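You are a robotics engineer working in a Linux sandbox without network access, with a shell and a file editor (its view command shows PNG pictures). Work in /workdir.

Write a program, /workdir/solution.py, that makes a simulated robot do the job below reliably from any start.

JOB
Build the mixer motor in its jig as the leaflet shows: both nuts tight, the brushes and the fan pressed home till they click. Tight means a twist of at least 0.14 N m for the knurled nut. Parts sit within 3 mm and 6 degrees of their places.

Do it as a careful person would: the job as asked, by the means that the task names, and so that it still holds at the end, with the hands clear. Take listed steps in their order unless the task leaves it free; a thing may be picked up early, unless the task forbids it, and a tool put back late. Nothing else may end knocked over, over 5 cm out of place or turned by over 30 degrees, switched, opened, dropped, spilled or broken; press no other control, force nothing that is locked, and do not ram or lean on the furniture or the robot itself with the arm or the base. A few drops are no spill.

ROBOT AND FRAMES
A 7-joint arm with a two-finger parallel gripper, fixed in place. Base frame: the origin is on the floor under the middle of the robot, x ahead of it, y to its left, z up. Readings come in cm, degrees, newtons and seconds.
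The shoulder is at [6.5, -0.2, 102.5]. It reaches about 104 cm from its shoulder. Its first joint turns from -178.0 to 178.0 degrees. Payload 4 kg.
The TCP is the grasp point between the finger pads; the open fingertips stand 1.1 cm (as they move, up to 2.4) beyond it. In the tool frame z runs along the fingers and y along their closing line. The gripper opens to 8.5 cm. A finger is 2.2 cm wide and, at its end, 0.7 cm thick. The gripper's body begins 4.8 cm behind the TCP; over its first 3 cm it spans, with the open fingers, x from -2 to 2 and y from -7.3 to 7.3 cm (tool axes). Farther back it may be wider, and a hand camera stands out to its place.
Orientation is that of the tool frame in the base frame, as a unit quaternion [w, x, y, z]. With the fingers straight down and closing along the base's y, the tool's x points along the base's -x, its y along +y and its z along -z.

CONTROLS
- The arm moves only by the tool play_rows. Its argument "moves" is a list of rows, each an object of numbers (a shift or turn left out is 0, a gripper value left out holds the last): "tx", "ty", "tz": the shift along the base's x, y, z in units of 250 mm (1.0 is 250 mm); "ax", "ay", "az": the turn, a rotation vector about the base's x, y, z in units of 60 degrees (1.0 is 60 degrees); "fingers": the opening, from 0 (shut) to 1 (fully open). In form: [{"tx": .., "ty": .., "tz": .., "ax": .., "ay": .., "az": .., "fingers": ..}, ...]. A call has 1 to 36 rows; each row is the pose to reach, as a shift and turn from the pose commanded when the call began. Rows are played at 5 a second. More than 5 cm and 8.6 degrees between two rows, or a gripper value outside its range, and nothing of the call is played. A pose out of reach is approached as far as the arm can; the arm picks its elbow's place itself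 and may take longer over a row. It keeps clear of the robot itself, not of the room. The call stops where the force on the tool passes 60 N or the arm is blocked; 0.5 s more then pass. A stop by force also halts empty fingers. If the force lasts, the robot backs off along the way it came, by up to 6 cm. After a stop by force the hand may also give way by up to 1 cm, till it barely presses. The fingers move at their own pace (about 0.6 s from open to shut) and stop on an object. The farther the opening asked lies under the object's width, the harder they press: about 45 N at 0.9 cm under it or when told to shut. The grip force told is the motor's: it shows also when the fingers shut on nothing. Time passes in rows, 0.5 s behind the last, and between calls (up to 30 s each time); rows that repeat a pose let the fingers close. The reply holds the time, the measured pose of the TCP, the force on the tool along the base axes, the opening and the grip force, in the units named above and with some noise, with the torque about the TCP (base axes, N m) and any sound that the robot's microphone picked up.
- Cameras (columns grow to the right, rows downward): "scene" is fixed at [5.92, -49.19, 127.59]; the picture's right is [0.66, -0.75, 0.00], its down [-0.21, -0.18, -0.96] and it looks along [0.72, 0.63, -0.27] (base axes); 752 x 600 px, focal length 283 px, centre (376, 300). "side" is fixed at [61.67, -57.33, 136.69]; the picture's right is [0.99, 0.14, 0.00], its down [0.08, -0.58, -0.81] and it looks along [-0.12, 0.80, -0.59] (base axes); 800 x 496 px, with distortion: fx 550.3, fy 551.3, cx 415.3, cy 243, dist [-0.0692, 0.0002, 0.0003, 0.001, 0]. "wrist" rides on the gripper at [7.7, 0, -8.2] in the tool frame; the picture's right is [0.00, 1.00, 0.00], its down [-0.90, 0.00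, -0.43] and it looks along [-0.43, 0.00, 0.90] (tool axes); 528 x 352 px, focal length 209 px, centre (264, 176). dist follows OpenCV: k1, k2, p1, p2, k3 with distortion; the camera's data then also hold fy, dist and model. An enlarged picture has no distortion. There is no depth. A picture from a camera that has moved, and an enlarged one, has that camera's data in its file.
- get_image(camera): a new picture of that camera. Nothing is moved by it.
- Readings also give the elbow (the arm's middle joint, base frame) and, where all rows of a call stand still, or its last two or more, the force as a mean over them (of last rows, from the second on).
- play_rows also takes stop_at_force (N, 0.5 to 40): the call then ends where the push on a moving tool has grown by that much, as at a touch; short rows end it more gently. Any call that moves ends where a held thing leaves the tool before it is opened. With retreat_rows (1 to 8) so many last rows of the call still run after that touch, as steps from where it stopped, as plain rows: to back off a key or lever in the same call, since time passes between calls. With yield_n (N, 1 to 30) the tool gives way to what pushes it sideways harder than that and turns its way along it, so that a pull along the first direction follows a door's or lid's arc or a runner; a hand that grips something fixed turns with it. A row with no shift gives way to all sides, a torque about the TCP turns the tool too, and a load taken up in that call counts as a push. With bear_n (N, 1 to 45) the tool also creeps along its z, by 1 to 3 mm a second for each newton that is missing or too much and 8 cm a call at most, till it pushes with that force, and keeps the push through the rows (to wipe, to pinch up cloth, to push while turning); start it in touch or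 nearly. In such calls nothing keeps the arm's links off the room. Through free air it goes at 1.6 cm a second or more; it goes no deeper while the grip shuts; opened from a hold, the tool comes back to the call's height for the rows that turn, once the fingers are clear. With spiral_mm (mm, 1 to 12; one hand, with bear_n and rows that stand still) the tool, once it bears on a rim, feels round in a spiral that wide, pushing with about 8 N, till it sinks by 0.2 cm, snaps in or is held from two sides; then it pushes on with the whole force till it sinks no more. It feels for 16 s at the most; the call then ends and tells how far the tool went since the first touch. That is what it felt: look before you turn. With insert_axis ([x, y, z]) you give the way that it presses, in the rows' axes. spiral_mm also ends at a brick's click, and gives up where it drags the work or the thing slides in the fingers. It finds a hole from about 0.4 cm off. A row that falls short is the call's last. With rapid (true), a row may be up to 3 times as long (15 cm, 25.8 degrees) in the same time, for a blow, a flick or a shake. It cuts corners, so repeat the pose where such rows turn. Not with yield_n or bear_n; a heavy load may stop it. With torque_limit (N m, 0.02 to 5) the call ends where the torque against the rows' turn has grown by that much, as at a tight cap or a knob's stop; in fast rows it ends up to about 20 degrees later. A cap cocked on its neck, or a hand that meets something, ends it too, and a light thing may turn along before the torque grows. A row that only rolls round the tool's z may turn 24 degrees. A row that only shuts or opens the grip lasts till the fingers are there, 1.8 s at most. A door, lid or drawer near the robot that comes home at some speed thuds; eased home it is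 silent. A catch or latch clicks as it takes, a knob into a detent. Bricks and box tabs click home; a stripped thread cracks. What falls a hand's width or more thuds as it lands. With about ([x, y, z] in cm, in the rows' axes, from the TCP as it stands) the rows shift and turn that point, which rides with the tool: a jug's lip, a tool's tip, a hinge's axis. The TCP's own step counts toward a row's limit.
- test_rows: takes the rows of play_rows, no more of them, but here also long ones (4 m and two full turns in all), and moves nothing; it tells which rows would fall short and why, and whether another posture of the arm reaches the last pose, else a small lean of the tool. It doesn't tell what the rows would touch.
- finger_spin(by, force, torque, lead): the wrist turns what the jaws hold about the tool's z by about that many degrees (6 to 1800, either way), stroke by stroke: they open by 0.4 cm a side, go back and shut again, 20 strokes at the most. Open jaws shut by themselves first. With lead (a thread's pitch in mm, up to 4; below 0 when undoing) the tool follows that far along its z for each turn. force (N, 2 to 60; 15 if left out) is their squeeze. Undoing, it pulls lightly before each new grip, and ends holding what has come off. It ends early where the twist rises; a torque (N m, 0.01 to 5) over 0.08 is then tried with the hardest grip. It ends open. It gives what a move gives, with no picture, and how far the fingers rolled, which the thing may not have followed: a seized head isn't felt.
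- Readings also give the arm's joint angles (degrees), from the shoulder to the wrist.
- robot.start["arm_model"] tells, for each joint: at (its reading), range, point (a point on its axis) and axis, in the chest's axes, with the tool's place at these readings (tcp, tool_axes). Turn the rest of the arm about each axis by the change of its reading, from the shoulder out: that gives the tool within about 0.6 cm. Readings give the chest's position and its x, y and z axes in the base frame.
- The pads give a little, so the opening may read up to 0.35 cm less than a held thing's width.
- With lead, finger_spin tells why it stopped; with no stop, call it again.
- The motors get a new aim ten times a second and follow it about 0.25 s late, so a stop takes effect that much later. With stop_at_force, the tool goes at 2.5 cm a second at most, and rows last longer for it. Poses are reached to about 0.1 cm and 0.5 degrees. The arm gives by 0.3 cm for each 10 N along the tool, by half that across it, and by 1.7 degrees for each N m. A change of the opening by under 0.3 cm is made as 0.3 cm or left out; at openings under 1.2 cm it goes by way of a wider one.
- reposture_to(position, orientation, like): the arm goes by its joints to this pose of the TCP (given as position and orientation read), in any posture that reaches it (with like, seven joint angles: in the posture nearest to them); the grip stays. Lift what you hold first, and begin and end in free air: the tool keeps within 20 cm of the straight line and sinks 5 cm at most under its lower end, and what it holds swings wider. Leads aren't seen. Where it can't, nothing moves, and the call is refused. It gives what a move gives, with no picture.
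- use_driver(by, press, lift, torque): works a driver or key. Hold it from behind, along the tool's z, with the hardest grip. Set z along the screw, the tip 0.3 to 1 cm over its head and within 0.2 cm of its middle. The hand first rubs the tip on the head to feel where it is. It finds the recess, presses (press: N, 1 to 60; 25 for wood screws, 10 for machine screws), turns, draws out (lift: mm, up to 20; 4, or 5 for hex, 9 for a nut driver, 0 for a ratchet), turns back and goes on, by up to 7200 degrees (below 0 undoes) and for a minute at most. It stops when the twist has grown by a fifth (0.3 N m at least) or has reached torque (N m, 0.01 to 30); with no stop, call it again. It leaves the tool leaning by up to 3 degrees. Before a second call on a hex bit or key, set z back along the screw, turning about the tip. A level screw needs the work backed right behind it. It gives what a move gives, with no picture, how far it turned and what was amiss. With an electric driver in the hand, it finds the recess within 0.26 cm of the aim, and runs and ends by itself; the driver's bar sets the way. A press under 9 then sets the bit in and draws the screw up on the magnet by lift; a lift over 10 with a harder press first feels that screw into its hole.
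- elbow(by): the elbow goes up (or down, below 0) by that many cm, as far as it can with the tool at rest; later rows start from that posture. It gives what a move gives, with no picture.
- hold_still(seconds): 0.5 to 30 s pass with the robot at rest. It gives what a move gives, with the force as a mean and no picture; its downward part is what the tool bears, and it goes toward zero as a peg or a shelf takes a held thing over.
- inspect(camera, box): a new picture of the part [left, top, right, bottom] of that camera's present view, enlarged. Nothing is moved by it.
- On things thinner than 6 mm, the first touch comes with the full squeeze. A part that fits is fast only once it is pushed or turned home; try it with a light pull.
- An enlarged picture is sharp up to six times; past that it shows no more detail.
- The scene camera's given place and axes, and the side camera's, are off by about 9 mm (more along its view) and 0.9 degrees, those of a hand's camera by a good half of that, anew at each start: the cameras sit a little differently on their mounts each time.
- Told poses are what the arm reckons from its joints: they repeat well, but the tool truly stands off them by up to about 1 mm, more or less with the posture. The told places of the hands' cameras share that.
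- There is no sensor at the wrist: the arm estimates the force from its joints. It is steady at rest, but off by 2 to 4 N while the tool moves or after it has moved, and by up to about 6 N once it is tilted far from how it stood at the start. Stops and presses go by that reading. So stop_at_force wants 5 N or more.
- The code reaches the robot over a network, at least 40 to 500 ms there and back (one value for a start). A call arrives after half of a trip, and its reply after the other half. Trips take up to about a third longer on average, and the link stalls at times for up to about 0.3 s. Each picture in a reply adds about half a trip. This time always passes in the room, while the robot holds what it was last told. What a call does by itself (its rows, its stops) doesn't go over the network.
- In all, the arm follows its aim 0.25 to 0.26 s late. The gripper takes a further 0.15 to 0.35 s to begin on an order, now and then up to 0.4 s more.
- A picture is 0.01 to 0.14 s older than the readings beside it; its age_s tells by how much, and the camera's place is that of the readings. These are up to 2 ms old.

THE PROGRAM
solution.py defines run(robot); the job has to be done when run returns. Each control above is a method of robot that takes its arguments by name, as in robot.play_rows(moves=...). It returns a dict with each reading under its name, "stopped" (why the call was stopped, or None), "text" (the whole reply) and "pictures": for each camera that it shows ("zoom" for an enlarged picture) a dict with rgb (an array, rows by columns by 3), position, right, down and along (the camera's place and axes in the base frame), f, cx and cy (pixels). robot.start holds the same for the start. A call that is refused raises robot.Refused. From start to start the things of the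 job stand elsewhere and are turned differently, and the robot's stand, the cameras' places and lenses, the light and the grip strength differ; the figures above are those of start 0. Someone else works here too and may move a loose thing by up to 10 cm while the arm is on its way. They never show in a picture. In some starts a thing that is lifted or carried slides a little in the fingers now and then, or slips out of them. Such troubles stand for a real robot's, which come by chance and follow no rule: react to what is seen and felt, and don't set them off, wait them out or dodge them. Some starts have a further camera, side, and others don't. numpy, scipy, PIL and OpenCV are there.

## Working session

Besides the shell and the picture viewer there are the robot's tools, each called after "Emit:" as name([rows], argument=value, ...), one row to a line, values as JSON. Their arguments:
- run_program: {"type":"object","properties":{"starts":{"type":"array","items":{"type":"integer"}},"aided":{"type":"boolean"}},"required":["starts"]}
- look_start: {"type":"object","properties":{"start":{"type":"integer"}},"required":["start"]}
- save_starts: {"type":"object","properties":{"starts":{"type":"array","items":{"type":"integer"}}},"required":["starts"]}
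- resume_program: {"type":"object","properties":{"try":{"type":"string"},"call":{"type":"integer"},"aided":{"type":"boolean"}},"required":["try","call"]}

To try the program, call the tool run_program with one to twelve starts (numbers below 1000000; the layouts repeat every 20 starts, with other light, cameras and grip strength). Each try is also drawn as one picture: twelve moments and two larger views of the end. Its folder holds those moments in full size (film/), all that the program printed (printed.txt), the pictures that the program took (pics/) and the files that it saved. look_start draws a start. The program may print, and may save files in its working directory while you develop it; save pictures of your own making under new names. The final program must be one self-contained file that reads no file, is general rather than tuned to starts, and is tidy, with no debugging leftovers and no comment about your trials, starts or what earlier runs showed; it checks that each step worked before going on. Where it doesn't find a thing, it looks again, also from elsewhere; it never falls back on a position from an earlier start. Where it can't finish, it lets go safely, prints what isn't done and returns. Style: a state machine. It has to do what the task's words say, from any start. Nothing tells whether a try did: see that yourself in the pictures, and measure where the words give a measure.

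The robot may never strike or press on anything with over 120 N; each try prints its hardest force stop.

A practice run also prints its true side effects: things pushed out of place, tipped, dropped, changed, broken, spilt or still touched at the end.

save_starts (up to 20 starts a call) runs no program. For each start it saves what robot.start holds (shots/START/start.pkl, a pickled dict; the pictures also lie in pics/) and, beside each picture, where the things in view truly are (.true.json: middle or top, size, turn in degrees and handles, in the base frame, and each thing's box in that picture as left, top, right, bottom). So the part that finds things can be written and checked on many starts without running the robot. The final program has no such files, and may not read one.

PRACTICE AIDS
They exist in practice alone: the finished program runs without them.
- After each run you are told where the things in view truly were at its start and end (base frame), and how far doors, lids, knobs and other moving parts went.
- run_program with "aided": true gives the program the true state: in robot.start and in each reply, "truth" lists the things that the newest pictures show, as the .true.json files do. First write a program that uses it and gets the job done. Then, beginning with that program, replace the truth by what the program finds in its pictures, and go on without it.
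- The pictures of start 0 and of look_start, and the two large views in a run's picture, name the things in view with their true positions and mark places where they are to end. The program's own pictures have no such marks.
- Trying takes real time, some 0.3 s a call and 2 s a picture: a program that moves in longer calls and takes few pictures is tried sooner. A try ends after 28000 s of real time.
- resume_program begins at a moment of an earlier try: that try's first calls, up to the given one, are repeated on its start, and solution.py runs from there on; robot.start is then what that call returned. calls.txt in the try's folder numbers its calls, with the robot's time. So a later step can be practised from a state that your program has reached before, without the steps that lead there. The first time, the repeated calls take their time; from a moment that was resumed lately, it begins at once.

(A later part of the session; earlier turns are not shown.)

```bash
cd /workdir && cat src/60_grasp.py src/62_staging.py
```

```text
# ---------------------------------------------------------------- the steps, and grasps that suit them

# A grip pinches a line that runs along the part's z, from z0 to z1. `yaws` are the headings of the
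# hand camera in the part's frame (None: any); the pads keep above `floor` (None: the grip only serves to shift the part).
Grip = namedtuple("Grip", "at z0 z1 floor width yaws cost")
ACROSS = (0, 180)
ALONG = (90, 270)
ASLANT = tuple(a + b for a in ACROSS for b in (-45, -30, -15, 15, 30, 45))
GRIPS = {
    "lower bracket": [Grip(at, 13.6, 16.5, 13.4, 0.58, yaws, cost) for at in STUDS for yaws, cost in ((ALONG, 0), (None, 0.6))]
                     + [Grip(at, 5.6, 8.0, None, 0.58, ALONG + ACROSS, 0.3) for at in STUDS],
    "bearing": [Grip((0, 0), 0.15, 0.7, 0.13, 2.2, None, 0)],
    "air baffle": [Grip((0, 0), 0.8, 1.7, 0.8, 6.1, ACROSS, 0), Grip((0, 0), 0.8, 1.7, 0.8, 6.1, ASLANT, 0.8)],
    "field coil": [Grip((0, 0), 3.8, 6.3, 3.5, 5.5, ACROSS, 0), Grip((0, 0), 3.8, 6.3, 3.5, 5.7, ASLANT, 1.5)],
    "armature": [Grip((0, 0), 11.5, 13.5, 10.9, 2.38, None, 0), Grip((0, 0), 6, 9, 3, 3.57, None, 3),
                 Grip((0, 0), 0.2, 1.8, None, 0.78, None, 6), Grip((0, 0), 14.7, 16.2, None, 0.78, None, 6)],
    "sleeve": [Grip((0, 0), 2.2, 4.2, 1.2, 1.2, None, 0)],
    "upper bracket": [Grip((0, 0), 1.2, 3.1, 1.0, 6.4, ACROSS, 0)]
                     + [Grip((0, y), 1.2, 3.1, 0.8, 2.2, ALONG, 3) for y in (2.5, -2.5)],
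    "nut": [Grip((0, 0), 0.7, 1.6, 0.8, 1.9, None, 0)],
    "brush": [Grip((-1.35, 0), 0, 1.4, 0.2, 1.4, (0,), 0), Grip((-0.85, 0), 0, 1.4, None, 1.4, ACROSS, 0),
              Grip((0, 0), 0.3, 1.1, None, 3.4, ALONG, 2)],
    "fan": [Grip((0, 0), 0, 1.2, 0.1, 5.0, None, 0)],
}

# A step brings a part to one of its `homes` in the motor's frame, going along `way` for `lead` cm from
# where it first meets the motor; the last `tight` cm take force. It may be let go `drops` short of home.
# `pitch` is the range of angles between the fingers and the part's axis, with the best in the middle.
# It is aimed from `hover` cm off, by the `guide`: how far round the entry to look, and at which parts.
Step = namedtuple("Step", "title kind homes way lead tight drops pitch hover guide")
BY_STUD, BY_STUDS = (3.4, ("lower bracket",)), (7.0, ("lower bracket",))


def turned(home, step):
    return [home @ spin(Z, angle) for angle in range(0, 360, step)]


STEPS = [
    Step("lower bracket", "lower bracket", turned(shift(), 180), -Z, 0.8, 0, (0,), (-15, 0, 35), 1.2, (10.0, ("jig",))),
    Step("lower bearing", "bearing", turned(shift(z=1.7), 15), -Z, 0.4, 0.4, (0.27, 0.4), (30, 35, 50), 1.2, (6.0, ("lower bracket",))),
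    Step("air baffle", "air baffle", turned(shift(z=3.6), 180), -Z, 11.7, 0, (2.0, 2.3, 2.6, 3.0), (-10, 0, 20), 2.0, BY_STUDS),
    Step("field coil", "field coil", turned(shift(z=4.28), 180), -Z, 11.4, 0, (0,), (-10, 0, 20), 2.0, BY_STUDS),
    Step("armature", "armature", turned(shift(z=0.8), 15), -Z, 10.7, 0, (0,), (-10, 0, 60), 1.0, (7.0, None)),
    *[Step("sleeve", "sleeve", turned(shift(x, 0, 10.45), 15), -Z, 6.25, 0, (0, 0.5), (-10, 0, 50), 2.0, BY_STUD) for x, _ in STUDS],
    Step("upper bracket", "upper bracket", turned(shift(z=12.15), 180), -Z, 3.85, 0, (0,), (-10, 0, 20), 2.5, BY_STUDS),
    Step("upper bearing", "bearing", turned(shift(z=15.5), 15), -Z, 3.0, 2.8, (0.27, 0.4), (0, 0, 0), 2.5, (3.4, ("armature",))),
    *[Step("nut", "nut", turned(shift(x, 0, 15.22), 15), -Z, 1.45, 0.6, (0.3,), (0, 0, 0), 2.5, BY_STUD) for x, _ in STUDS],
    *[Step("brush", "brush", [shift(0, 3.2 * side, 12.3) @ spin(Z, -90 * side)], -side * Y, 1.7, 0.8, (0.8,), (0, 0, 0), 1.0,
           (5.0, ("upper bracket",))) for side in (1, -1)],
    Step("fan", "fan", turned(shift(z=17.0), 30), -Z, 1.5, 1.2, (0,), (0, 0, 0), 5.0, (3.4, ("armature",))),
]
Grasp = namedtuple("Grasp", "hold grip pitch")      # `hold` is the tool's pose in the part's frame
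Placing = namedtuple("Placing", "cost home drop")


def pad_corners(width):
    tip = tip_reach(width)
    return np.array([(x, 0, z) for x in (-1.1, 1.1) for z in (tip, tip - 3.8)])


def grasps(thing, arm, table, pitches, fitting):
    """Grasps from above that keep off the table, for fitting the thing or for shifting it, each with its cost."""
    up = thing.pose[2, :3]
    outward = thing.pose[:3, :3].T @ (thing.centre - arm.shoulder) * (1, 1, 0)
    level = heading(up if np.hypot(*up[:2]) > 0.15 else outward)
    for grip in [grip for grip in GRIPS[thing.kind] if grip.floor is not None or not fitting]:
        tip, corners = tip_reach(grip.width), pad_corners(grip.width)
        line = np.c_[np.tile(grip.at, (12, 1)), np.linspace(grip.z0, grip.z1, 12)]
        for yaw in grip.yaws or level + np.arange(0, 360, 15):
            for pitch in pitches:
                rotation = turn(Z, yaw) @ turn(Y, -pitch) @ tool_down(0)
                if rotation[:, 2] @ up > -0.45 or abs(rotation[:, 1] @ up) > (0.45 if fitting else 0.72):
                    continue
                for aside in (0,) if pitch == 0 and up[2] > 0.9 else (0, -0.4, 0.4, -0.7, 0.7, -0.88, 0.88):
                    hold = pose(line.mean(0) - rotation @ (aside, 0, tip - 1.4), rotation)
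                    lowest = min(hand_lowest(thing.pose @ hold, opening) for opening in (grip.width, open_wide(grip)))
                    back = (table + 0.17 - lowest) / -(rotation[:, 2] @ up)
                    if fitting and rotation[2, 2] < -0.2:
                        back = max(back, (grip.floor - carry(hold, corners)[:, 2].min()) / -rotation[2, 2])
                    hold = hold @ shift(z=-max(back, 0))
                    local = carry(inv(hold), line)
                    inside = (np.abs(local[:, 0]) < 1.02) & (local[:, 2] < tip - 0.03)
                    if inside.mean() > 0.4:
                        off_centre = abs(local[inside, 0].mean())
                        yield grip.cost + 1.5 * (1 - inside.mean()) + 0.2 * off_centre + 2 * abs(rotation[:, 1] @ up), Grasp(hold, grip, pitch)


def tightness(gap, least=0.15):
    return math.inf if gap < least else 0.25 * max(0.0, 1 / gap - 1)


def open_wide(grip):
    return min(FULL_OPEN, grip.width + 1.2)


def pick_cost(thing, grasp, room):
    opening, tool = open_wide(grasp.grip), thing.pose @ grasp.hold
    if hand_gap(grasp.hold, opening, thing.solid.skin, 0.3) < 0.2:
        return math.inf
    return tightness(min(room.hand_gap(tool @ shift(z=-back), opening, 1.0) for back in (0, 2, 4.5)), 0.1)


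def best_placing(arm, room, step, frame, hold, width):
    """The cheapest way to bring a part, held so, to one of the step's homes."""
    way, best = frame[:3, :3] @ step.way, Placing(math.inf, None, 0)
    homes = [home @ spin(Z, -heading(hold[:, 1])) for home in step.homes] if step.kind in ROUND else step.homes
    costs = [max(strain(arm, pose(-way * back) @ frame @ home @ hold) for back in (0, step.lead + step.hover)) for home in homes]
    for cost, index in sorted(zip(costs, range(len(costs)))):
        for drop in step.drops:
            if cost + 0.5 * (drop - step.drops[0]) < best.cost:
                tool = frame @ homes[index] @ hold
                gap = min(room.hand_gap(pose(-way * back) @ tool, width + 0.8, 1.0)
                          for back in np.linspace(drop + 0.12, max(step.lead, 3), 3))
                best = min(best, Placing(cost + 0.5 * (drop - step.drops[0]) + tightness(gap, 0.08), homes[index], drop), key=lambda p: p.cost)
    return best


def best_grasp(arm, room, thing, candidates, place_cost):
    """The cheapest of these grasps, counting the pick and what follows it."""
    ranked = []
    for cost, grasp in candidates:
        tool = thing.pose @ grasp.hold
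        cost += max(strain(arm, tool), strain(arm, shift(z=4) @ tool), strain(arm, tool @ shift(z=-4.5)))
        cost += sum(1.5 for tried in thing.tried if apart(tried, tool) < 1.5 and np.trace(tried[:3, :3].T @ tool[:3, :3]) > 2.9)
        if cost < math.inf:
            ranked.append((cost, grasp))
    best_cost, best = math.inf, None
    for cost, grasp in sorted(ranked, key=lambda pair: pair[0]):
        if cost < best_cost:
            cost += pick_cost(thing, grasp, room)
        if cost < best_cost:
            cost += place_cost(grasp)
        if cost < best_cost:
            best_cost, best = cost, grasp
    return best_cost, best


def grasp_for_step(arm, room, thing, step, frame):
    least, best, most = step.pitch
    known = {}

    def place_cost(grasp):
        hold = grasp.hold
        if step.kind in ROUND:
            hold = spin(Z, -heading(hold[:, 1])) @ hold
        key = (np.round(hold, 2) + 0.0).tobytes()
        if key not in known:
            known[key] = best_placing(arm, room, step, frame, hold, grasp.grip.width).cost
        return known[key]

    candidates = grasps(thing, arm, room.bench.support(thing.centre), range(least, most + 1, 5), True)
    return best_grasp(arm, room, thing, [(cost + abs(grasp.pitch - best) / 25, grasp) for cost, grasp in candidates], place_cost)


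# ---------------------------------------------------------------- putting a thing down for a better grasp

class Staging:
    """Ways to put a thing down on bare table. `sequel` tells what it then costs to go on with it."""

    def __init__(self, arm, bench, thing, sequel):
        self.arm, self.bench, self.thing, self.sequel = arm, bench, thing, sequel
        self.room, self.sequels, self.known = Room(bench, thing), {}, {}
        self.taken = cKDTree(np.vstack([other.skin for other in bench.things + bench.mirages if other is not thing])[:, :2])
        self.spots = self.free_spots()

    def free_spots(self):
        """Points with room round them within easy reach, well apart, each with its cost."""
        arm, jig = self.arm, self.bench.all("jig")[0]
        polar = np.array([(bearing, distance) for bearing in np.arange(-40, 100, 2.0) for distance in range(40, 68, 2)])
        angle = np.radians(polar[:, 0])
        points = arm.shoulder[:2] + polar[:, 1:] * np.c_[np.cos(angle), np.sin(angle)]
        clear = self.taken.query(points)[0] - min(self.thing.solid.size, 4.5)
        edge = inset(self.bench.outline, points) - min(self.thing.solid.size, 4.5)
        costs = (3 * ramp(clear, 5.5, 0.8) + 2 * ramp(edge, 10, 2) + ramp(np.abs(polar[:, 1] - 54), 5, 16)
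                 + ramp(np.linalg.norm(points - jig.centre[:2], axis=1), 18, 8)
                 + np.linalg.norm(points - self.thing.centre[:2], axis=1) / 50)
        spots = []
        for i in np.argsort(costs):
            if clear[i] > 0.8 and edge[i] > 2 and len(spots) < 6 and all(math.dist(points[i], p[:2]) > 6 for _, p in spots):
                spots.append((costs[i], np.r_[points[i], self.bench.height]))
        return spots

    def after(self, index, placed):
        lying = abs(placed[2, 2]) < 0.5
        yaw = heading(placed[:, 2]) if lying else 0 if self.thing.kind in (*ROUND, "fan") else heading(placed[:, 0])
        key = (index, round(placed[2, 2]), round(yaw / 30) % 12)
        if key not in self.sequels:
            self.sequels[key] = self.sequel(Thing(self.thing.kind, placed))
        return self.sequels[key]

    def best(self, hold, width):
        """The cheapest resting pose for the thing, held so, and its cost."""
        arm, solid, options = self.arm, self.thing.solid, []
        for quarter in range(0, 360, 90):
            rotation = turn(hold[:3, 1] * (1, 1, 0), quarter)
            if rests_well(self.thing.kind, rotation) and (rotation @ hold[:3, 2])[2] < -0.45:
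                for index, (cost, point) in enumerate(self.spots):
                    first = at_rest(solid, rotation, point)
                    drop = self.bench.height - hand_lowest(first @ hold, width + 0.8)
                    if drop < (0.45 if self.thing.kind == "brush" else 0.1):
                        for yaw in range(0, 360, 30):
                            placed = nudged(first, (0, 0, 0, 0, 0, yaw), solid.middle)
                            options.append((cost + 4 * max(drop, 0) + strain(arm, placed @ hold), index, placed))
        best_cost, best = math.inf, None
        for cost, index, placed in sorted(options, key=lambda option: option[0]):
            if cost < best_cost:
                footprint, tool = carry(placed, solid.skin[::5]), placed @ hold
                if self.taken.query(footprint[:, :2])[0].min() < 0.8 or inset(self.bench.outline, footprint).min() < 1.5:
                    continue
                cost += strain(arm, tool @ shift(z=-4.5)) + 2 * tightness(self.room.hand_gap(tool, min(width + 0.8, FULL_OPEN), 1.0), 0.5)
            if cost < best_cost:
                cost += self.after(index, placed)
            if cost < best_cost:
                best_cost, best = cost, placed
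        return best_cost, best

    def grasp(self):
        """The cheapest grasp with which to shift the thing, and its cost."""
        def place_cost(grasp):
            hold = grasp.hold
            if self.thing.kind in ROUND:
                hold = spin(Z, -heading(hold[:, 1])) @ hold
            key = (np.round(hold, 1) + 0.0).tobytes()
                self.known[key] = self.best(hold, grasp.grip.width)[0]

        def unease(grasp):
            """For a leaning hand, and for the lever of the thing's weight."""
            pinch = carry(thing.pose, (*grasp.grip.at, (grasp.grip.z0 + grasp.grip.z1) / 2))
            return between((thing.pose @ grasp.hold)[:3, 2], -Z) / 50 + math.dist(pinch[:2], thing.centre[:2]) / 5

        thing = self.thing
        candidates = grasps(thing, self.arm, self.bench.support(thing.centre), range(-180, 180, 10), False)
        return best_grasp(self.arm, self.room, thing, [(cost + unease(grasp), grasp) for cost, grasp in candidates], place_cost)


def lies_on(upper, lower):
    """Whether a thing that does not rest flat has some of its body right over the other."""
    if upper.flat or np.linalg.norm(upper.centre - lower.centre) > upper.solid.size + lower.solid.size:
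        return False
    above, below = upper.skin, lower.skin
    distance, nearest = cKDTree(below[:, :2]).query(above[:, :2])
    near = distance < 0.3
    return bool(near.any() and above[near, 2].mean() > below[nearest[near], 2].mean())


def crowds(thing, frame):
    """Whether a loose thing lies where the lower bracket is to stand."""
    return bool((np.abs(carry(inv(frame), thing.skin)[:, :2]) < (5.3, 3.2)).all(1).any())
```

```bash
cd /workdir && cat src/30_vision.py src/40_arm.py src/45_world.py
```

```text
# ---------------------------------------------------------------- fitting solids to pictures

class View:
    """A picture of the hand camera, with the pose and opening that the hand had."""

    def __init__(self, picture, tool, opening, eye):
        self.rgb = np.ascontiguousarray(picture["rgb"][..., :3])
        self.f, self.centre = picture["f"], np.array([picture["cx"], picture["cy"]]) - 0.5
        self.tool, self.opening, self.eye = tool, opening, eye
        self.size = np.array(self.rgb.shape[1::-1])
        self.floor = 0.35 * float(self.rgb.mean()) + 5
        self.blurred, self.fields = {}, {}

    @property
    def camera(self):
        return self.tool @ self.eye.mount

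    def pixels(self, local):
        return local[..., :2] / np.maximum(local[..., 2:], 1e-3) * self.f + self.centre

    def project(self, points):
        return self.pixels(carry(inv(self.camera), points))

    def holds(self, pixels, margin=3):
        return ((pixels > margin) & (pixels < self.size - 1 - margin)).all(-1)

    def smooth(self, blur):
        if blur not in self.blurred:
            if len(self.blurred) > 2:
                self.blurred.clear()
            self.blurred[blur] = cv2.GaussianBlur(self.rgb.astype(np.float32), (0, 0), blur)
        return self.blurred[blur]

    def sample(self, pixels, blur):
        grid = pixels.astype(np.float32)
        return cv2.remap(self.smooth(blur), grid[..., 0], grid[..., 1], cv2.INTER_LINEAR,
                         borderMode=cv2.BORDER_REPLICATE)

    def edge_field(self, pixel):
        """Edge directions as doubled angles, in cells of about this many pixels."""
        shrink = 2 ** (max(0, round(2 * math.log2(pixel))) / 2)
        if shrink not in self.fields:
            small = cv2.resize(self.smooth(0.4 * shrink + 0.4), None, fx=1 / shrink, fy=1 / shrink,
                               interpolation=cv2.INTER_LINEAR)
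            level = cv2.blur(small.mean(-1), (3, 3))[..., None] + self.floor
            gx, gy = (cv2.Sobel(small, cv2.CV_32F, *d, scale=0.25) / level for d in ((1, 0), (0, 1)))
            xx, yy, xy = (gx * gx).sum(-1), (gy * gy).sum(-1), (gx * gy).sum(-1)
            field = np.dstack([xx - yy, 2 * xy]) / (xx + yy + 0.12 ** 2)[..., None]
            self.fields[shrink] = cv2.GaussianBlur(field, (0, 0), 0.7)
        return self.fields[shrink], shrink

    def behind_hand(self, points):
        """Which points (in the tool's frame) the fingers may hide."""
        low, high, _ = hand_boxes(self.opening)
        eye = self.eye.mount[:3, 3]
        enter, leave = ray_span(eye, (points - eye)[:, None], low[SEEN_BOXES] - self.eye.doubt,
                                high[SEEN_BOXES] + self.eye.doubt)
        return ((enter < leave) & (enter > 0) & (enter < 1)).any(1)

    def visible(self, solid, placed, others=()):
        """The contour points of a solid that this picture shows."""
        eye = self.camera[:3, 3]
        local_eye = carry(inv(placed), eye)
        edges = solid.contours(local_eye)
        edges = edges[self.holds(self.project(carry(placed, edges[:, :3])))]
        edges = edges[~self.behind_hand(carry(inv(self.tool) @ placed, edges[:, :3]))]
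        edges = edges[~solid.hides(edges[:, :3] + 1.5 * solid.cell * edges[:, 6:], local_eye)]
        for other, at in others:
            lifted = carry(inv(at) @ placed, edges[:, :3] + 0.08 * edges[:, 6:])
            edges = edges[~other.hides(lifted, carry(inv(at), eye))]
        return edges


class Trace:
    """The contour of a solid in one view, and the picture's edges that lie beside it."""

    def __init__(self, view, edges, to_camera, reach):
        self.view, self.edges, self.points = view, edges, edges[:, :3]
        local = carry(to_camera, self.points)
        self.origin = view.pixels(local)
        along = view.pixels(local + 0.01 * edges[:, 3:6] @ to_camera[:3, :3].T) - self.origin
        along /= np.linalg.norm(along, axis=1, keepdims=True) + 1e-12
        self.normal = along[:, ::-1] * (1, -1)
        self.scale = view.f / np.median(local[:, 2])
        step = max(1.0, reach * self.scale / 16)
        count = max(4, math.ceil(reach * self.scale / step))
        self.offsets = np.arange(-count - 2, count + 3) * step
        line = self.origin[:, None] + self.offsets[:, None] * self.normal[:, None]
        blur = round(0.8 * step * 2) / 2
        left, mid, right = (view.sample(line + k * 1.5 * step * along[:, None], blur) for k in (-1, 0, 1))
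        mean = (left + mid + right) / 3
        level = mean[:, 1:-1].mean(-1) + view.floor
        across = np.linalg.norm(mean[:, 2:] - mean[:, :-2], axis=-1) / level
        lengthwise = np.linalg.norm(right - left, axis=-1)[:, 1:-1] / 1.5 / level
        before, here, after = across[:, :-2], across[:, 1:-1], across[:, 2:]
        power = np.maximum(here - lengthwise[:, 1:-1], 0) ** 2
        self.strength = np.where((here > before) & (here >= after), power / (power + 0.06 ** 2), 0)
        bend = np.minimum(before - 2 * here + after, -1e-9)
        self.found = self.offsets[2:-2] + step * np.clip(0.5 * (before - after) / bend, -0.5, 0.5)

    def place(self, to_camera):
        return ((self.view.pixels(carry(to_camera, self.points)) - self.origin) * self.normal).sum(1)

    def match(self, place, spread):
        """For each point the way to its likeliest edge (cm), and that edge's weight."""
        gap = (self.found - place[:, None]) / self.scale
        spread = max(spread, 0.8 / self.scale)
        weight = self.strength * np.exp(-0.5 * (gap / spread) ** 2)
        best = (np.arange(len(gap)), weight.argmax(1))
        return gap[best], weight[best]


def align(sights, sigma, reach, start=None, finest=0.022):
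    """Fit parameters with a prior of spread `sigma`, so that solids lie on the edges of pictures.

    A sight is (view, solid, function from the parameters to the solid's pose, what may hide it).
    Returns the parameters and the share of the contour that found an edge.
    """
    sigma = np.asarray(sigma, float)
    x = np.zeros(len(sigma)) if start is None else np.array(start, float)
    spread, traces = reach / 2, []
    while True:
        traces = []
        for view, solid, placing, others in sights:
            edges = view.visible(solid, placing(x), others)
            if len(edges) > 8:
                traces.append((Trace(view, edges, inv(view.camera) @ placing(x), 2.5 * spread), placing))
        if not traces:
            return x, 0.0
        frames = [inv(trace.view.camera) for trace, _ in traces]
        for _ in range(6):
            rows, gaps, weights = [], [], []
            for (trace, placing), frame in zip(traces, frames):
                place = trace.place(frame @ placing(x))
                gap, weight = trace.match(place, spread)
                rows.append(np.stack([trace.place(frame @ placing(x + d)) - place
                                      for d in np.eye(len(x)) * 1e-3], 1) / (1e-3 * trace.scale))
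                gaps.append(gap)
                weights.append(weight)
            rows, gaps, weights = np.vstack(rows), np.concatenate(gaps), np.concatenate(weights)
            trust = weights / (3 * spread) ** 2
            normal = rows.T @ (rows * trust[:, None]) + np.diag(sigma ** -2)
            x = x + np.linalg.solve(normal, rows.T @ (gaps * trust) - x / sigma ** 2)
        if spread <= finest:
            return x, float(weights.mean())
        spread = max(finest, spread * 0.55)


def sweep(solid, placed, offsets, views, grain, others=(), most=160):
    """How well the solid's contour lies on edges when it is moved by each of the offsets."""
    total, count = np.zeros(len(offsets)), 0.0
    for view in views:
        edges = view.visible(solid, placed, others)
        if len(edges) < 12:
            continue
        weight = len(edges)
        edges = edges[np.linspace(0, len(edges) - 1, min(most, len(edges))).astype(int)]
        frame = inv(view.camera)
        local = carry(frame @ placed, edges[:, :3])
        along = view.pixels(local + 0.01 * edges[:, 3:6] @ (frame @ placed)[:3, :3].T) - view.pixels(local)
        angle = 2 * np.arctan2(along[:, 1], along[:, 0])
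        field, shrink = view.edge_field(0.7 * grain * view.f / np.median(local[:, 2]))
        moved = local.astype(np.float32) + (offsets @ frame[:3, :3].T).astype(np.float32)[:, None]
        grid = ((view.pixels(moved) + 0.5) / shrink - 0.5).astype(np.float32)
        found = cv2.remap(field, grid[..., 0], grid[..., 1], cv2.INTER_LINEAR)
        total -= weight * (found[..., 0] @ np.cos(angle) + found[..., 1] @ np.sin(angle)) / len(edges)
        count += weight
    return total / max(count, 1)


def lattice(reach, grain, depth=0.0):
    across = np.arange(-round(reach / grain), round(reach / grain) + 1) * grain
    up = np.arange(-round(depth / grain), round(depth / grain) + 1) * grain
    return np.stack(np.meshgrid(across, across, up), -1).reshape(-1, 3)


def search(solid, guess, views, reach, grain, yaws=(0,), depth=0.0, others=(), floor=-math.inf):
    """The best pose above the floor among shifts of the guess and turns about the vertical, and its score."""
    offsets, spare = lattice(reach, grain, depth), carry(guess, solid.skin)[:, 2].min() - floor
    guess = shift(z=max(-spare, 0)) @ guess
    offsets, best = offsets[offsets[:, 2] >= -max(spare, 0)], (guess, -1.0)
    for yaw in yaws:
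        placed = pose(guess[:3, 3], turn(Z, yaw) @ guess[:3, :3])
        scores = sweep(solid, placed, offsets, views, grain, others)
        if scores.max() > best[1]:
            best = (pose(offsets[scores.argmax()]) @ placed, float(scores.max()))
    return best


def nudged(placed, six, pivot=(0, 0, 0)):
    """A pose shifted along and turned about the outer frame's axes, round a point of its own."""
    point = carry(placed, pivot)
    return pose(point) @ twist(six) @ pose(-point) @ placed


def farthest(solid, a, b):
    """How far any point of a solid moves from one pose to the other."""
    return float(np.linalg.norm(carry(a, solid.skin) - carry(b, solid.skin), axis=1).max())


def refine(solid, guess, views, sigma, reach, others=()):
    def placing(x):
        return nudged(guess, x, solid.middle)
    x, share = align([(view, solid, placing, others) for view in views], sigma, reach)
    return placing(x), share


# ---------------------------------------------------------------- the arm

FULL_OPEN = 8.5


class Trouble(Exception):
    """Something went otherwise than planned. `remedy` is the state that deals with it."""

    def __init__(self, what, remedy="recover"):
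        super().__init__(what)
        self.remedy = remedy


class Eye:
    """Where the hand camera sits on the tool, as told and as calibrated, and how it renders the table's blue."""

    def __init__(self, told):
        self.told, self.mount, self.doubt = told, told, 1.0
        self.table = None


def camera_pose(picture):
    axes = np.column_stack([picture["right"], picture["down"], picture["along"]])
    return pose(picture["position"], Rotation.from_matrix(axes).as_matrix())


class Arm:
    def __init__(self, robot):
        self.robot, self.heard, self.gripping = robot, [], False
        self.read(robot.start)
        self.aim, self.asked = self.tool, self.opening
        model, chest = robot.start["arm_model"], np.array(robot.start["chest position"])
        points = np.array(model["point"]) + chest
        self.shoulder = np.r_[points[0, :2], points[1, 2]]
        self.upper_arm = np.linalg.norm(points[3] - points[1])
        self.forearm = np.linalg.norm(points[5] - points[3])
        self.hand = np.linalg.norm(np.array(model["tcp"]) + chest - points[5])
        self.lens = robot.start["pictures"]["wrist"]
        self.eye = Eye(inv(self.tool) @ camera_pose(self.lens))

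    def read(self, reply):
        w, x, y, z = reply["orientation"]
        self.tool = pose(reply["position"], Rotation.from_quat([x, y, z, w]).as_matrix())
        self.force, self.torque = np.array(reply["ft_force"]), np.array(reply["torque"])
        self.opening, self.joints = reply["width"], reply["joint angles"]
        self.stopped, self.text = reply["stopped"], reply["text"]
        self.listen(reply)
        return reply

    def listen(self, reply):
        for line in re.findall(r"^heard: (.*)$", reply["text"], re.MULTILINE):
            self.heard = self.heard + re.findall(r"\w+", line)
        return reply

    @property
    def shied(self):
        """Whether the last move ended only because the arm came near the robot's own stand."""
        return "robot's body" in (self.stopped or "")

    @property
    def twisted(self):
        """Whether the wrist or the shoulder has gone over into its mirrored posture, where it soon meets its limits."""
        return self.joints[5] < 0 and abs(self.joints[4]) > 95 or abs(self.joints[2]) > 90

    # -- what the arm can reach

    def polar(self, tool):
        """Bearing, distance and height round the shoulder, then the tool's lean (two numbers) and roll."""
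        offset = tool[:3, 3] - self.shoulder
        local = turn(Z, -heading(offset)) @ tool[:3, :3]
        lean = swing(-Z, local[:, 2])
        return np.r_[heading(offset), np.hypot(*offset[:2]), tool[2, 3], rotvec(lean)[:2], heading(lean.T @ local[:, 0])]

    def here(self):
        """The tool's polar pose, its roll counted on past half a turn as the wrist has it."""
        polar = self.polar(self.tool)
        if abs(polar[5]) > 140 and polar[5] * self.joints[6] < 0:
            polar[5] -= 360 * np.sign(polar[5])
        return polar

    def from_polar(self, polar):
        bearing, distance, height, lean_x, lean_y, roll = polar
        lean = Rotation.from_rotvec([lean_x, lean_y, 0], degrees=True).as_matrix()
        position = np.r_[(self.shoulder + turn(Z, bearing) @ X * distance)[:2], height]
        return pose(position, turn(Z, bearing) @ lean @ tool_down(roll))

    def spare(self, tool):
        """How much reach is to spare (cm), at the elbow or at the wrist."""
        x, y, z = (tool[:3, 3] - self.hand * tool[:3, 2] - self.shoulder).tolist()
        out, length, a, b = math.hypot(x, y), math.hypot(x, y, z), self.upper_arm, self.forearm
        droop = math.acos(min(1.0, max(-1.0, (b * b + length * length - a * a) / (2 * b * length)))) - math.asin(z / length)
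        fold = between((x, y, -out * math.tan(droop)) if droop < math.pi / 2 else -Z, tool[:3, 2])
        return min(a + b - 0.6 - length, length - 27, out - 20, (114 - fold) / 3)

    # -- moving

    def play(self, poses, opening=None, base=None, **options):
        """Play poses as rows. They count from the measured pose unless `base` is given."""
        base = self.tool if base is None else base
        if opening is not None:
            self.asked = float(np.clip(opening, 0, FULL_OPEN))
        for first in range(0, len(poses), 36):
            rows = []
            for p in poses[first:first + 36]:
                numbers = np.r_[(p[:3, 3] - base[:3, 3]) / 25, rotvec(p @ inv(base)) / 60]
                rows.append(dict(zip(("tx", "ty", "tz", "ax", "ay", "az"), map(float, numbers))))
                if opening is not None:
                    rows[-1]["fingers"] = self.asked / FULL_OPEN
                if len(rows) > 1 and np.linalg.norm(numbers[3:]) > 2.9:
                    break
            self.read(self.robot.play_rows(moves=rows, **options))
            base = self.aim = self.tool if self.stopped else poses[first + len(rows) - 1]
            if self.gripping and (self.opening < self.asked + 0.1 or "left the tool" in (self.stopped or "")):
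                note("LOST", width=self.opening, asked=self.asked, at=self.tool[:3, 3], text=self.stopped, heard=self.heard)
                self.gripping = False
                raise Trouble("the part slipped out of the fingers", "slipped")
            if self.stopped:
                return False
            if len(rows) < len(poses[first:first + 36]):
                return self.play(poses[first + len(rows):], None, base, **options)
        return True

    @staticmethod
    def line(start, goal, step=4.0, angle=7.5):
        count = max(1, math.ceil(apart(start, goal) / step), math.ceil(np.linalg.norm(rotvec(goal @ inv(start))) / angle))
        return [blend(start, goal, (i + 1) / count) for i in range(count)]

    def go(self, goal, step=4.0, opening=None, **options):
        return self.play(self.line(self.tool, goal, step), opening, **options)

    def push(self, offset, step=0.2, **options):
        """Move the commanded pose on by an offset, whatever the tool has met."""
        return self.play(self.line(self.aim, pose(offset) @ self.aim, step), base=self.aim, **options)

    def set_fingers(self, opening):
        self.play([self.aim], opening, base=self.aim)

    def raise_elbow(self, slack):
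        """Bring the elbow back to its top if the upper arm has turned by more than `slack`."""
        if slack < abs(self.joints[2]) < 90:
            self.read(self.robot.elbow(by=25))

    def reposture(self, roll=None):
        """Go by the joints into the usual posture, elbow up and wrist unturned, at a pose close by."""
        bearing, _, height, _, _, rolled = self.polar(self.tool).tolist()
        roll = np.clip(rolled, -140, 140) if roll is None else roll
        for distance, rise, turned_to in itertools.product((45, 51, 40), (0, 5), (roll, 0, 90, -90)):
            goal = self.from_polar([bearing, distance, height + rise, 0, 0, turned_to])
            x, y, z, w = Rotation.from_matrix(goal[:3, :3]).as_quat().tolist()
            with contextlib.suppress(self.robot.Refused):
                self.read(self.robot.reposture_to(position=goal[:3, 3].tolist(), orientation=[w, x, y, z],
                                                  like=[bearing, 10, 0, 90, 0, 80, float(turned_to)]))
                note("REPOSTURE", joints=self.joints, how=(distance, rise, turned_to))
                self.aim = self.tool
                return
        note("REPOSTURE refused", joints=self.joints)

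    # -- seeing

    def look(self, box):
        picture = self.listen(self.robot.inspect(camera="wrist", box=[int(round(b)) for b in box]))["pictures"]["zoom"]
        camera = camera_pose(picture)
        return View(picture, camera @ inv(self.eye.told), self.opening, self.eye)

    def look_at(self, points, margin=0.6):
        """An enlarged picture that takes in these points."""
        height, width = self.lens["rgb"].shape[:2]
        local = carry(inv(self.tool @ self.eye.mount), points)
        depth = np.maximum(local[:, 2:], 3.0)
        pixels = local[:, :2] / depth * self.lens["f"] + (self.lens["cx"], self.lens["cy"])
        pixels = np.clip(pixels, 0, (width, height))
        rim = margin * self.lens["f"] / depth.min()
        share = np.clip(((np.ptp(pixels, axis=0) + 2 * rim) / (width, height)).max(), 1 / 6, 0.9)
        size = share * np.array([width, height])
        corner = np.clip((pixels.min(0) + pixels.max(0) - size) / 2, 0, (width, height) - size)
        return self.look(np.r_[corner, corner + size])


# ---------------------------------------------------------------- what stands on the bench, and ways past it

class Thing:
    def __init__(self, kind, placed):
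        self.kind, self.pose = kind, placed
        self.fitted, self.examined, self.flat = False, False, True
        self.shifts = self.misses = 0
        self.tried = []         # poses of the tool from which picking it up has failed

    @property
    def solid(self):
        return SOLIDS[self.kind]

    @property
    def skin(self):
        return carry(self.pose, self.solid.skin)

    @property
    def centre(self):
        return carry(self.pose, self.solid.middle)


class Bench:
    def __init__(self, height):
        self.height, self.outline = height, np.zeros((0, 2))
        self.things, self.mirages = [], []

    def all(self, kind):
        return [thing for thing in self.things if thing.kind == kind]

    def loose(self):
        return [thing for thing in self.things if thing.kind in GRIPS and not thing.fitted]

    def support(self, points, kind=None):
        """The height of the table, jig or board at these points, or of a peg that this kind would sit on."""
        height = np.full(points.shape[:-1], float(self.height))
        for thing in self.all("jig") + self.all("board"):
            local, plate = carry(inv(thing.pose), points)[..., :2], thing.solid.prisms[0]
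            height[(np.abs(local) < plate.half).all(-1)] = self.height + plate.z1
            for peg in PEGS if thing.kind == "board" and kind in ("bearing", "nut") else ():
                height[np.linalg.norm(local - peg, axis=-1) < 1.0] = self.height + (1.4 if kind == "bearing" else 2.0)
        return height

    def screens(self, near, *ignored):
        """The things that may hide something near this point."""
        return [(thing.solid, thing.pose) for thing in self.things
                if thing not in ignored and np.linalg.norm(thing.centre - near) < thing.solid.size + 16]


class Room:
    """The free space over the bench, with some things left out and perhaps a load in the hand."""

    def __init__(self, bench, *ignored, load=None):
        self.bench, self.height, self.load = bench, bench.height, load
        self.points = np.vstack([thing.skin for thing in bench.things if thing not in ignored] + [np.full((1, 3), 1e3)])
        self.tree = cKDTree(self.points)

    def hand_gap(self, tool, opening, most=3.0):
        return hand_gap(tool, opening, self.points, most)

    def lowest(self, tool, opening):
        """The height of the lowest point of the hand and its load."""
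        return min(hand_lowest(tool, opening), math.inf if self.load is None else carry(tool, self.load)[:, 2].min())

    def gap(self, tool, opening, most=3.0):
        gap = min(self.hand_gap(tool, opening, most), self.lowest(tool, opening) - self.height)
        if self.load is not None:
            gap = min(gap, self.tree.query(carry(tool, self.load), distance_upper_bound=most)[0].min())
        return gap


def strain(arm, tool):
    """What a pose costs the arm: little in the middle of its range, infinity beyond it."""
    spare, bearing = arm.spare(tool), heading(tool[:3, 3] - arm.shoulder)
    if spare < 0 or abs(bearing) > 112:
        return math.inf
    roll = math.degrees(math.atan2(tool[1, 0] + tool[0, 1], tool[0, 0] - tool[1, 1]))
    return max(0, 3 - spare) / 3 + (wrap(roll - bearing) / 150) ** 4


def eased(arm, start, goal, pace):
    """Poses from one polar pose to another, gently started and ended."""
    way = goal - start
    shift_rows = np.linalg.norm([math.radians(way[0]) * max(start[1], goal[1]), way[1], way[2]]) / pace
    turn_rows = (abs(way[0] + way[5]) + np.hypot(*way[3:5]) * (1 + abs(way[5]) / 90)) / 7.5
    rows = max(shift_rows, turn_rows)
    if rows < 0.005:
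        return []
    steps = np.r_[0.3, 0.7, np.ones(max(0, math.ceil(rows - 2))), 0.7, 0.3] if rows > 1 else np.ones(2)
    return [arm.from_polar(start + way * share) for share in np.cumsum(steps) / steps.sum()]


def raised(arm, polar, level):
    """The polar pose at this height, drawn in as far as the arm needs."""
    polar = polar.copy()
    polar[2] = level
    for change in sorted(np.arange(-16, 13, 1.0), key=abs):
        if arm.spare(arm.from_polar(polar + np.eye(6)[1] * change)) > 0.2:
            return polar + np.eye(6)[1] * change
    return polar


def route(arm, room, goal, opening, pace=4.0):
    """A path to the goal that keeps clear of everything: direct, or else over the top."""
    start, end = arm.here(), arm.polar(goal)
    if abs(end[5]) > 175 and abs(start[5] - end[5]) > 300:
        end[5] -= 360 * np.sign(end[5])
    first, last = room.gap(arm.tool, opening), room.gap(goal, opening)

    def leg(a, b, most):
        """By how much a leg lacks the gap that it needs: `most`, or less near a tight end of the way."""
        checked, slack = eased(arm, a, b, 1.2), 0.0
        if not all(arm.spare(tool) > -0.3 for tool in checked[::3]):
            return -5.0
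        for tool in checked:
            need = min(most, first - 0.15 + 0.2 * apart(tool, arm.tool), last - 0.15 + 0.2 * apart(tool, goal))
            slack = min(slack, room.gap(tool, opening, max(need, 0) + 0.1) - need)
        return slack

    if min(first, last) > 1 and leg(start, end, 2.2) >= 0:
        return eased(arm, start, end, pace)
    best, best_slack = None, -math.inf
    for level in max(start[2], end[2]) + np.arange(0, 40, 3.0):
        up, over = raised(arm, start, level), raised(arm, end, level)
        for corners in ([start, up, over, end],
                        [start, up, np.r_[up[0], min(up[1], 52), level, 0, 0, up[5]],
                         np.r_[over[0], min(over[1], 52), level, 0, 0, over[5]], over, end]):
            needs = [min(first, 0.8) - 0.15] + [2.2] * (len(corners) - 3) + [min(last, 0.8) - 0.15]
            worst = min(leg(a, b, need) for a, b, need in zip(corners, corners[1:], needs))
            if worst > best_slack + 0.05 or worst >= 0:
                best, best_slack = corners, worst
            if worst >= 0:
                break
        if best_slack >= 0:
            break
    if best_slack < -0.6:
        raise Trouble("no free way for the arm")
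    return [tool for a, b in zip(best, best[1:]) for tool in eased(arm, a, b, pace)]
```

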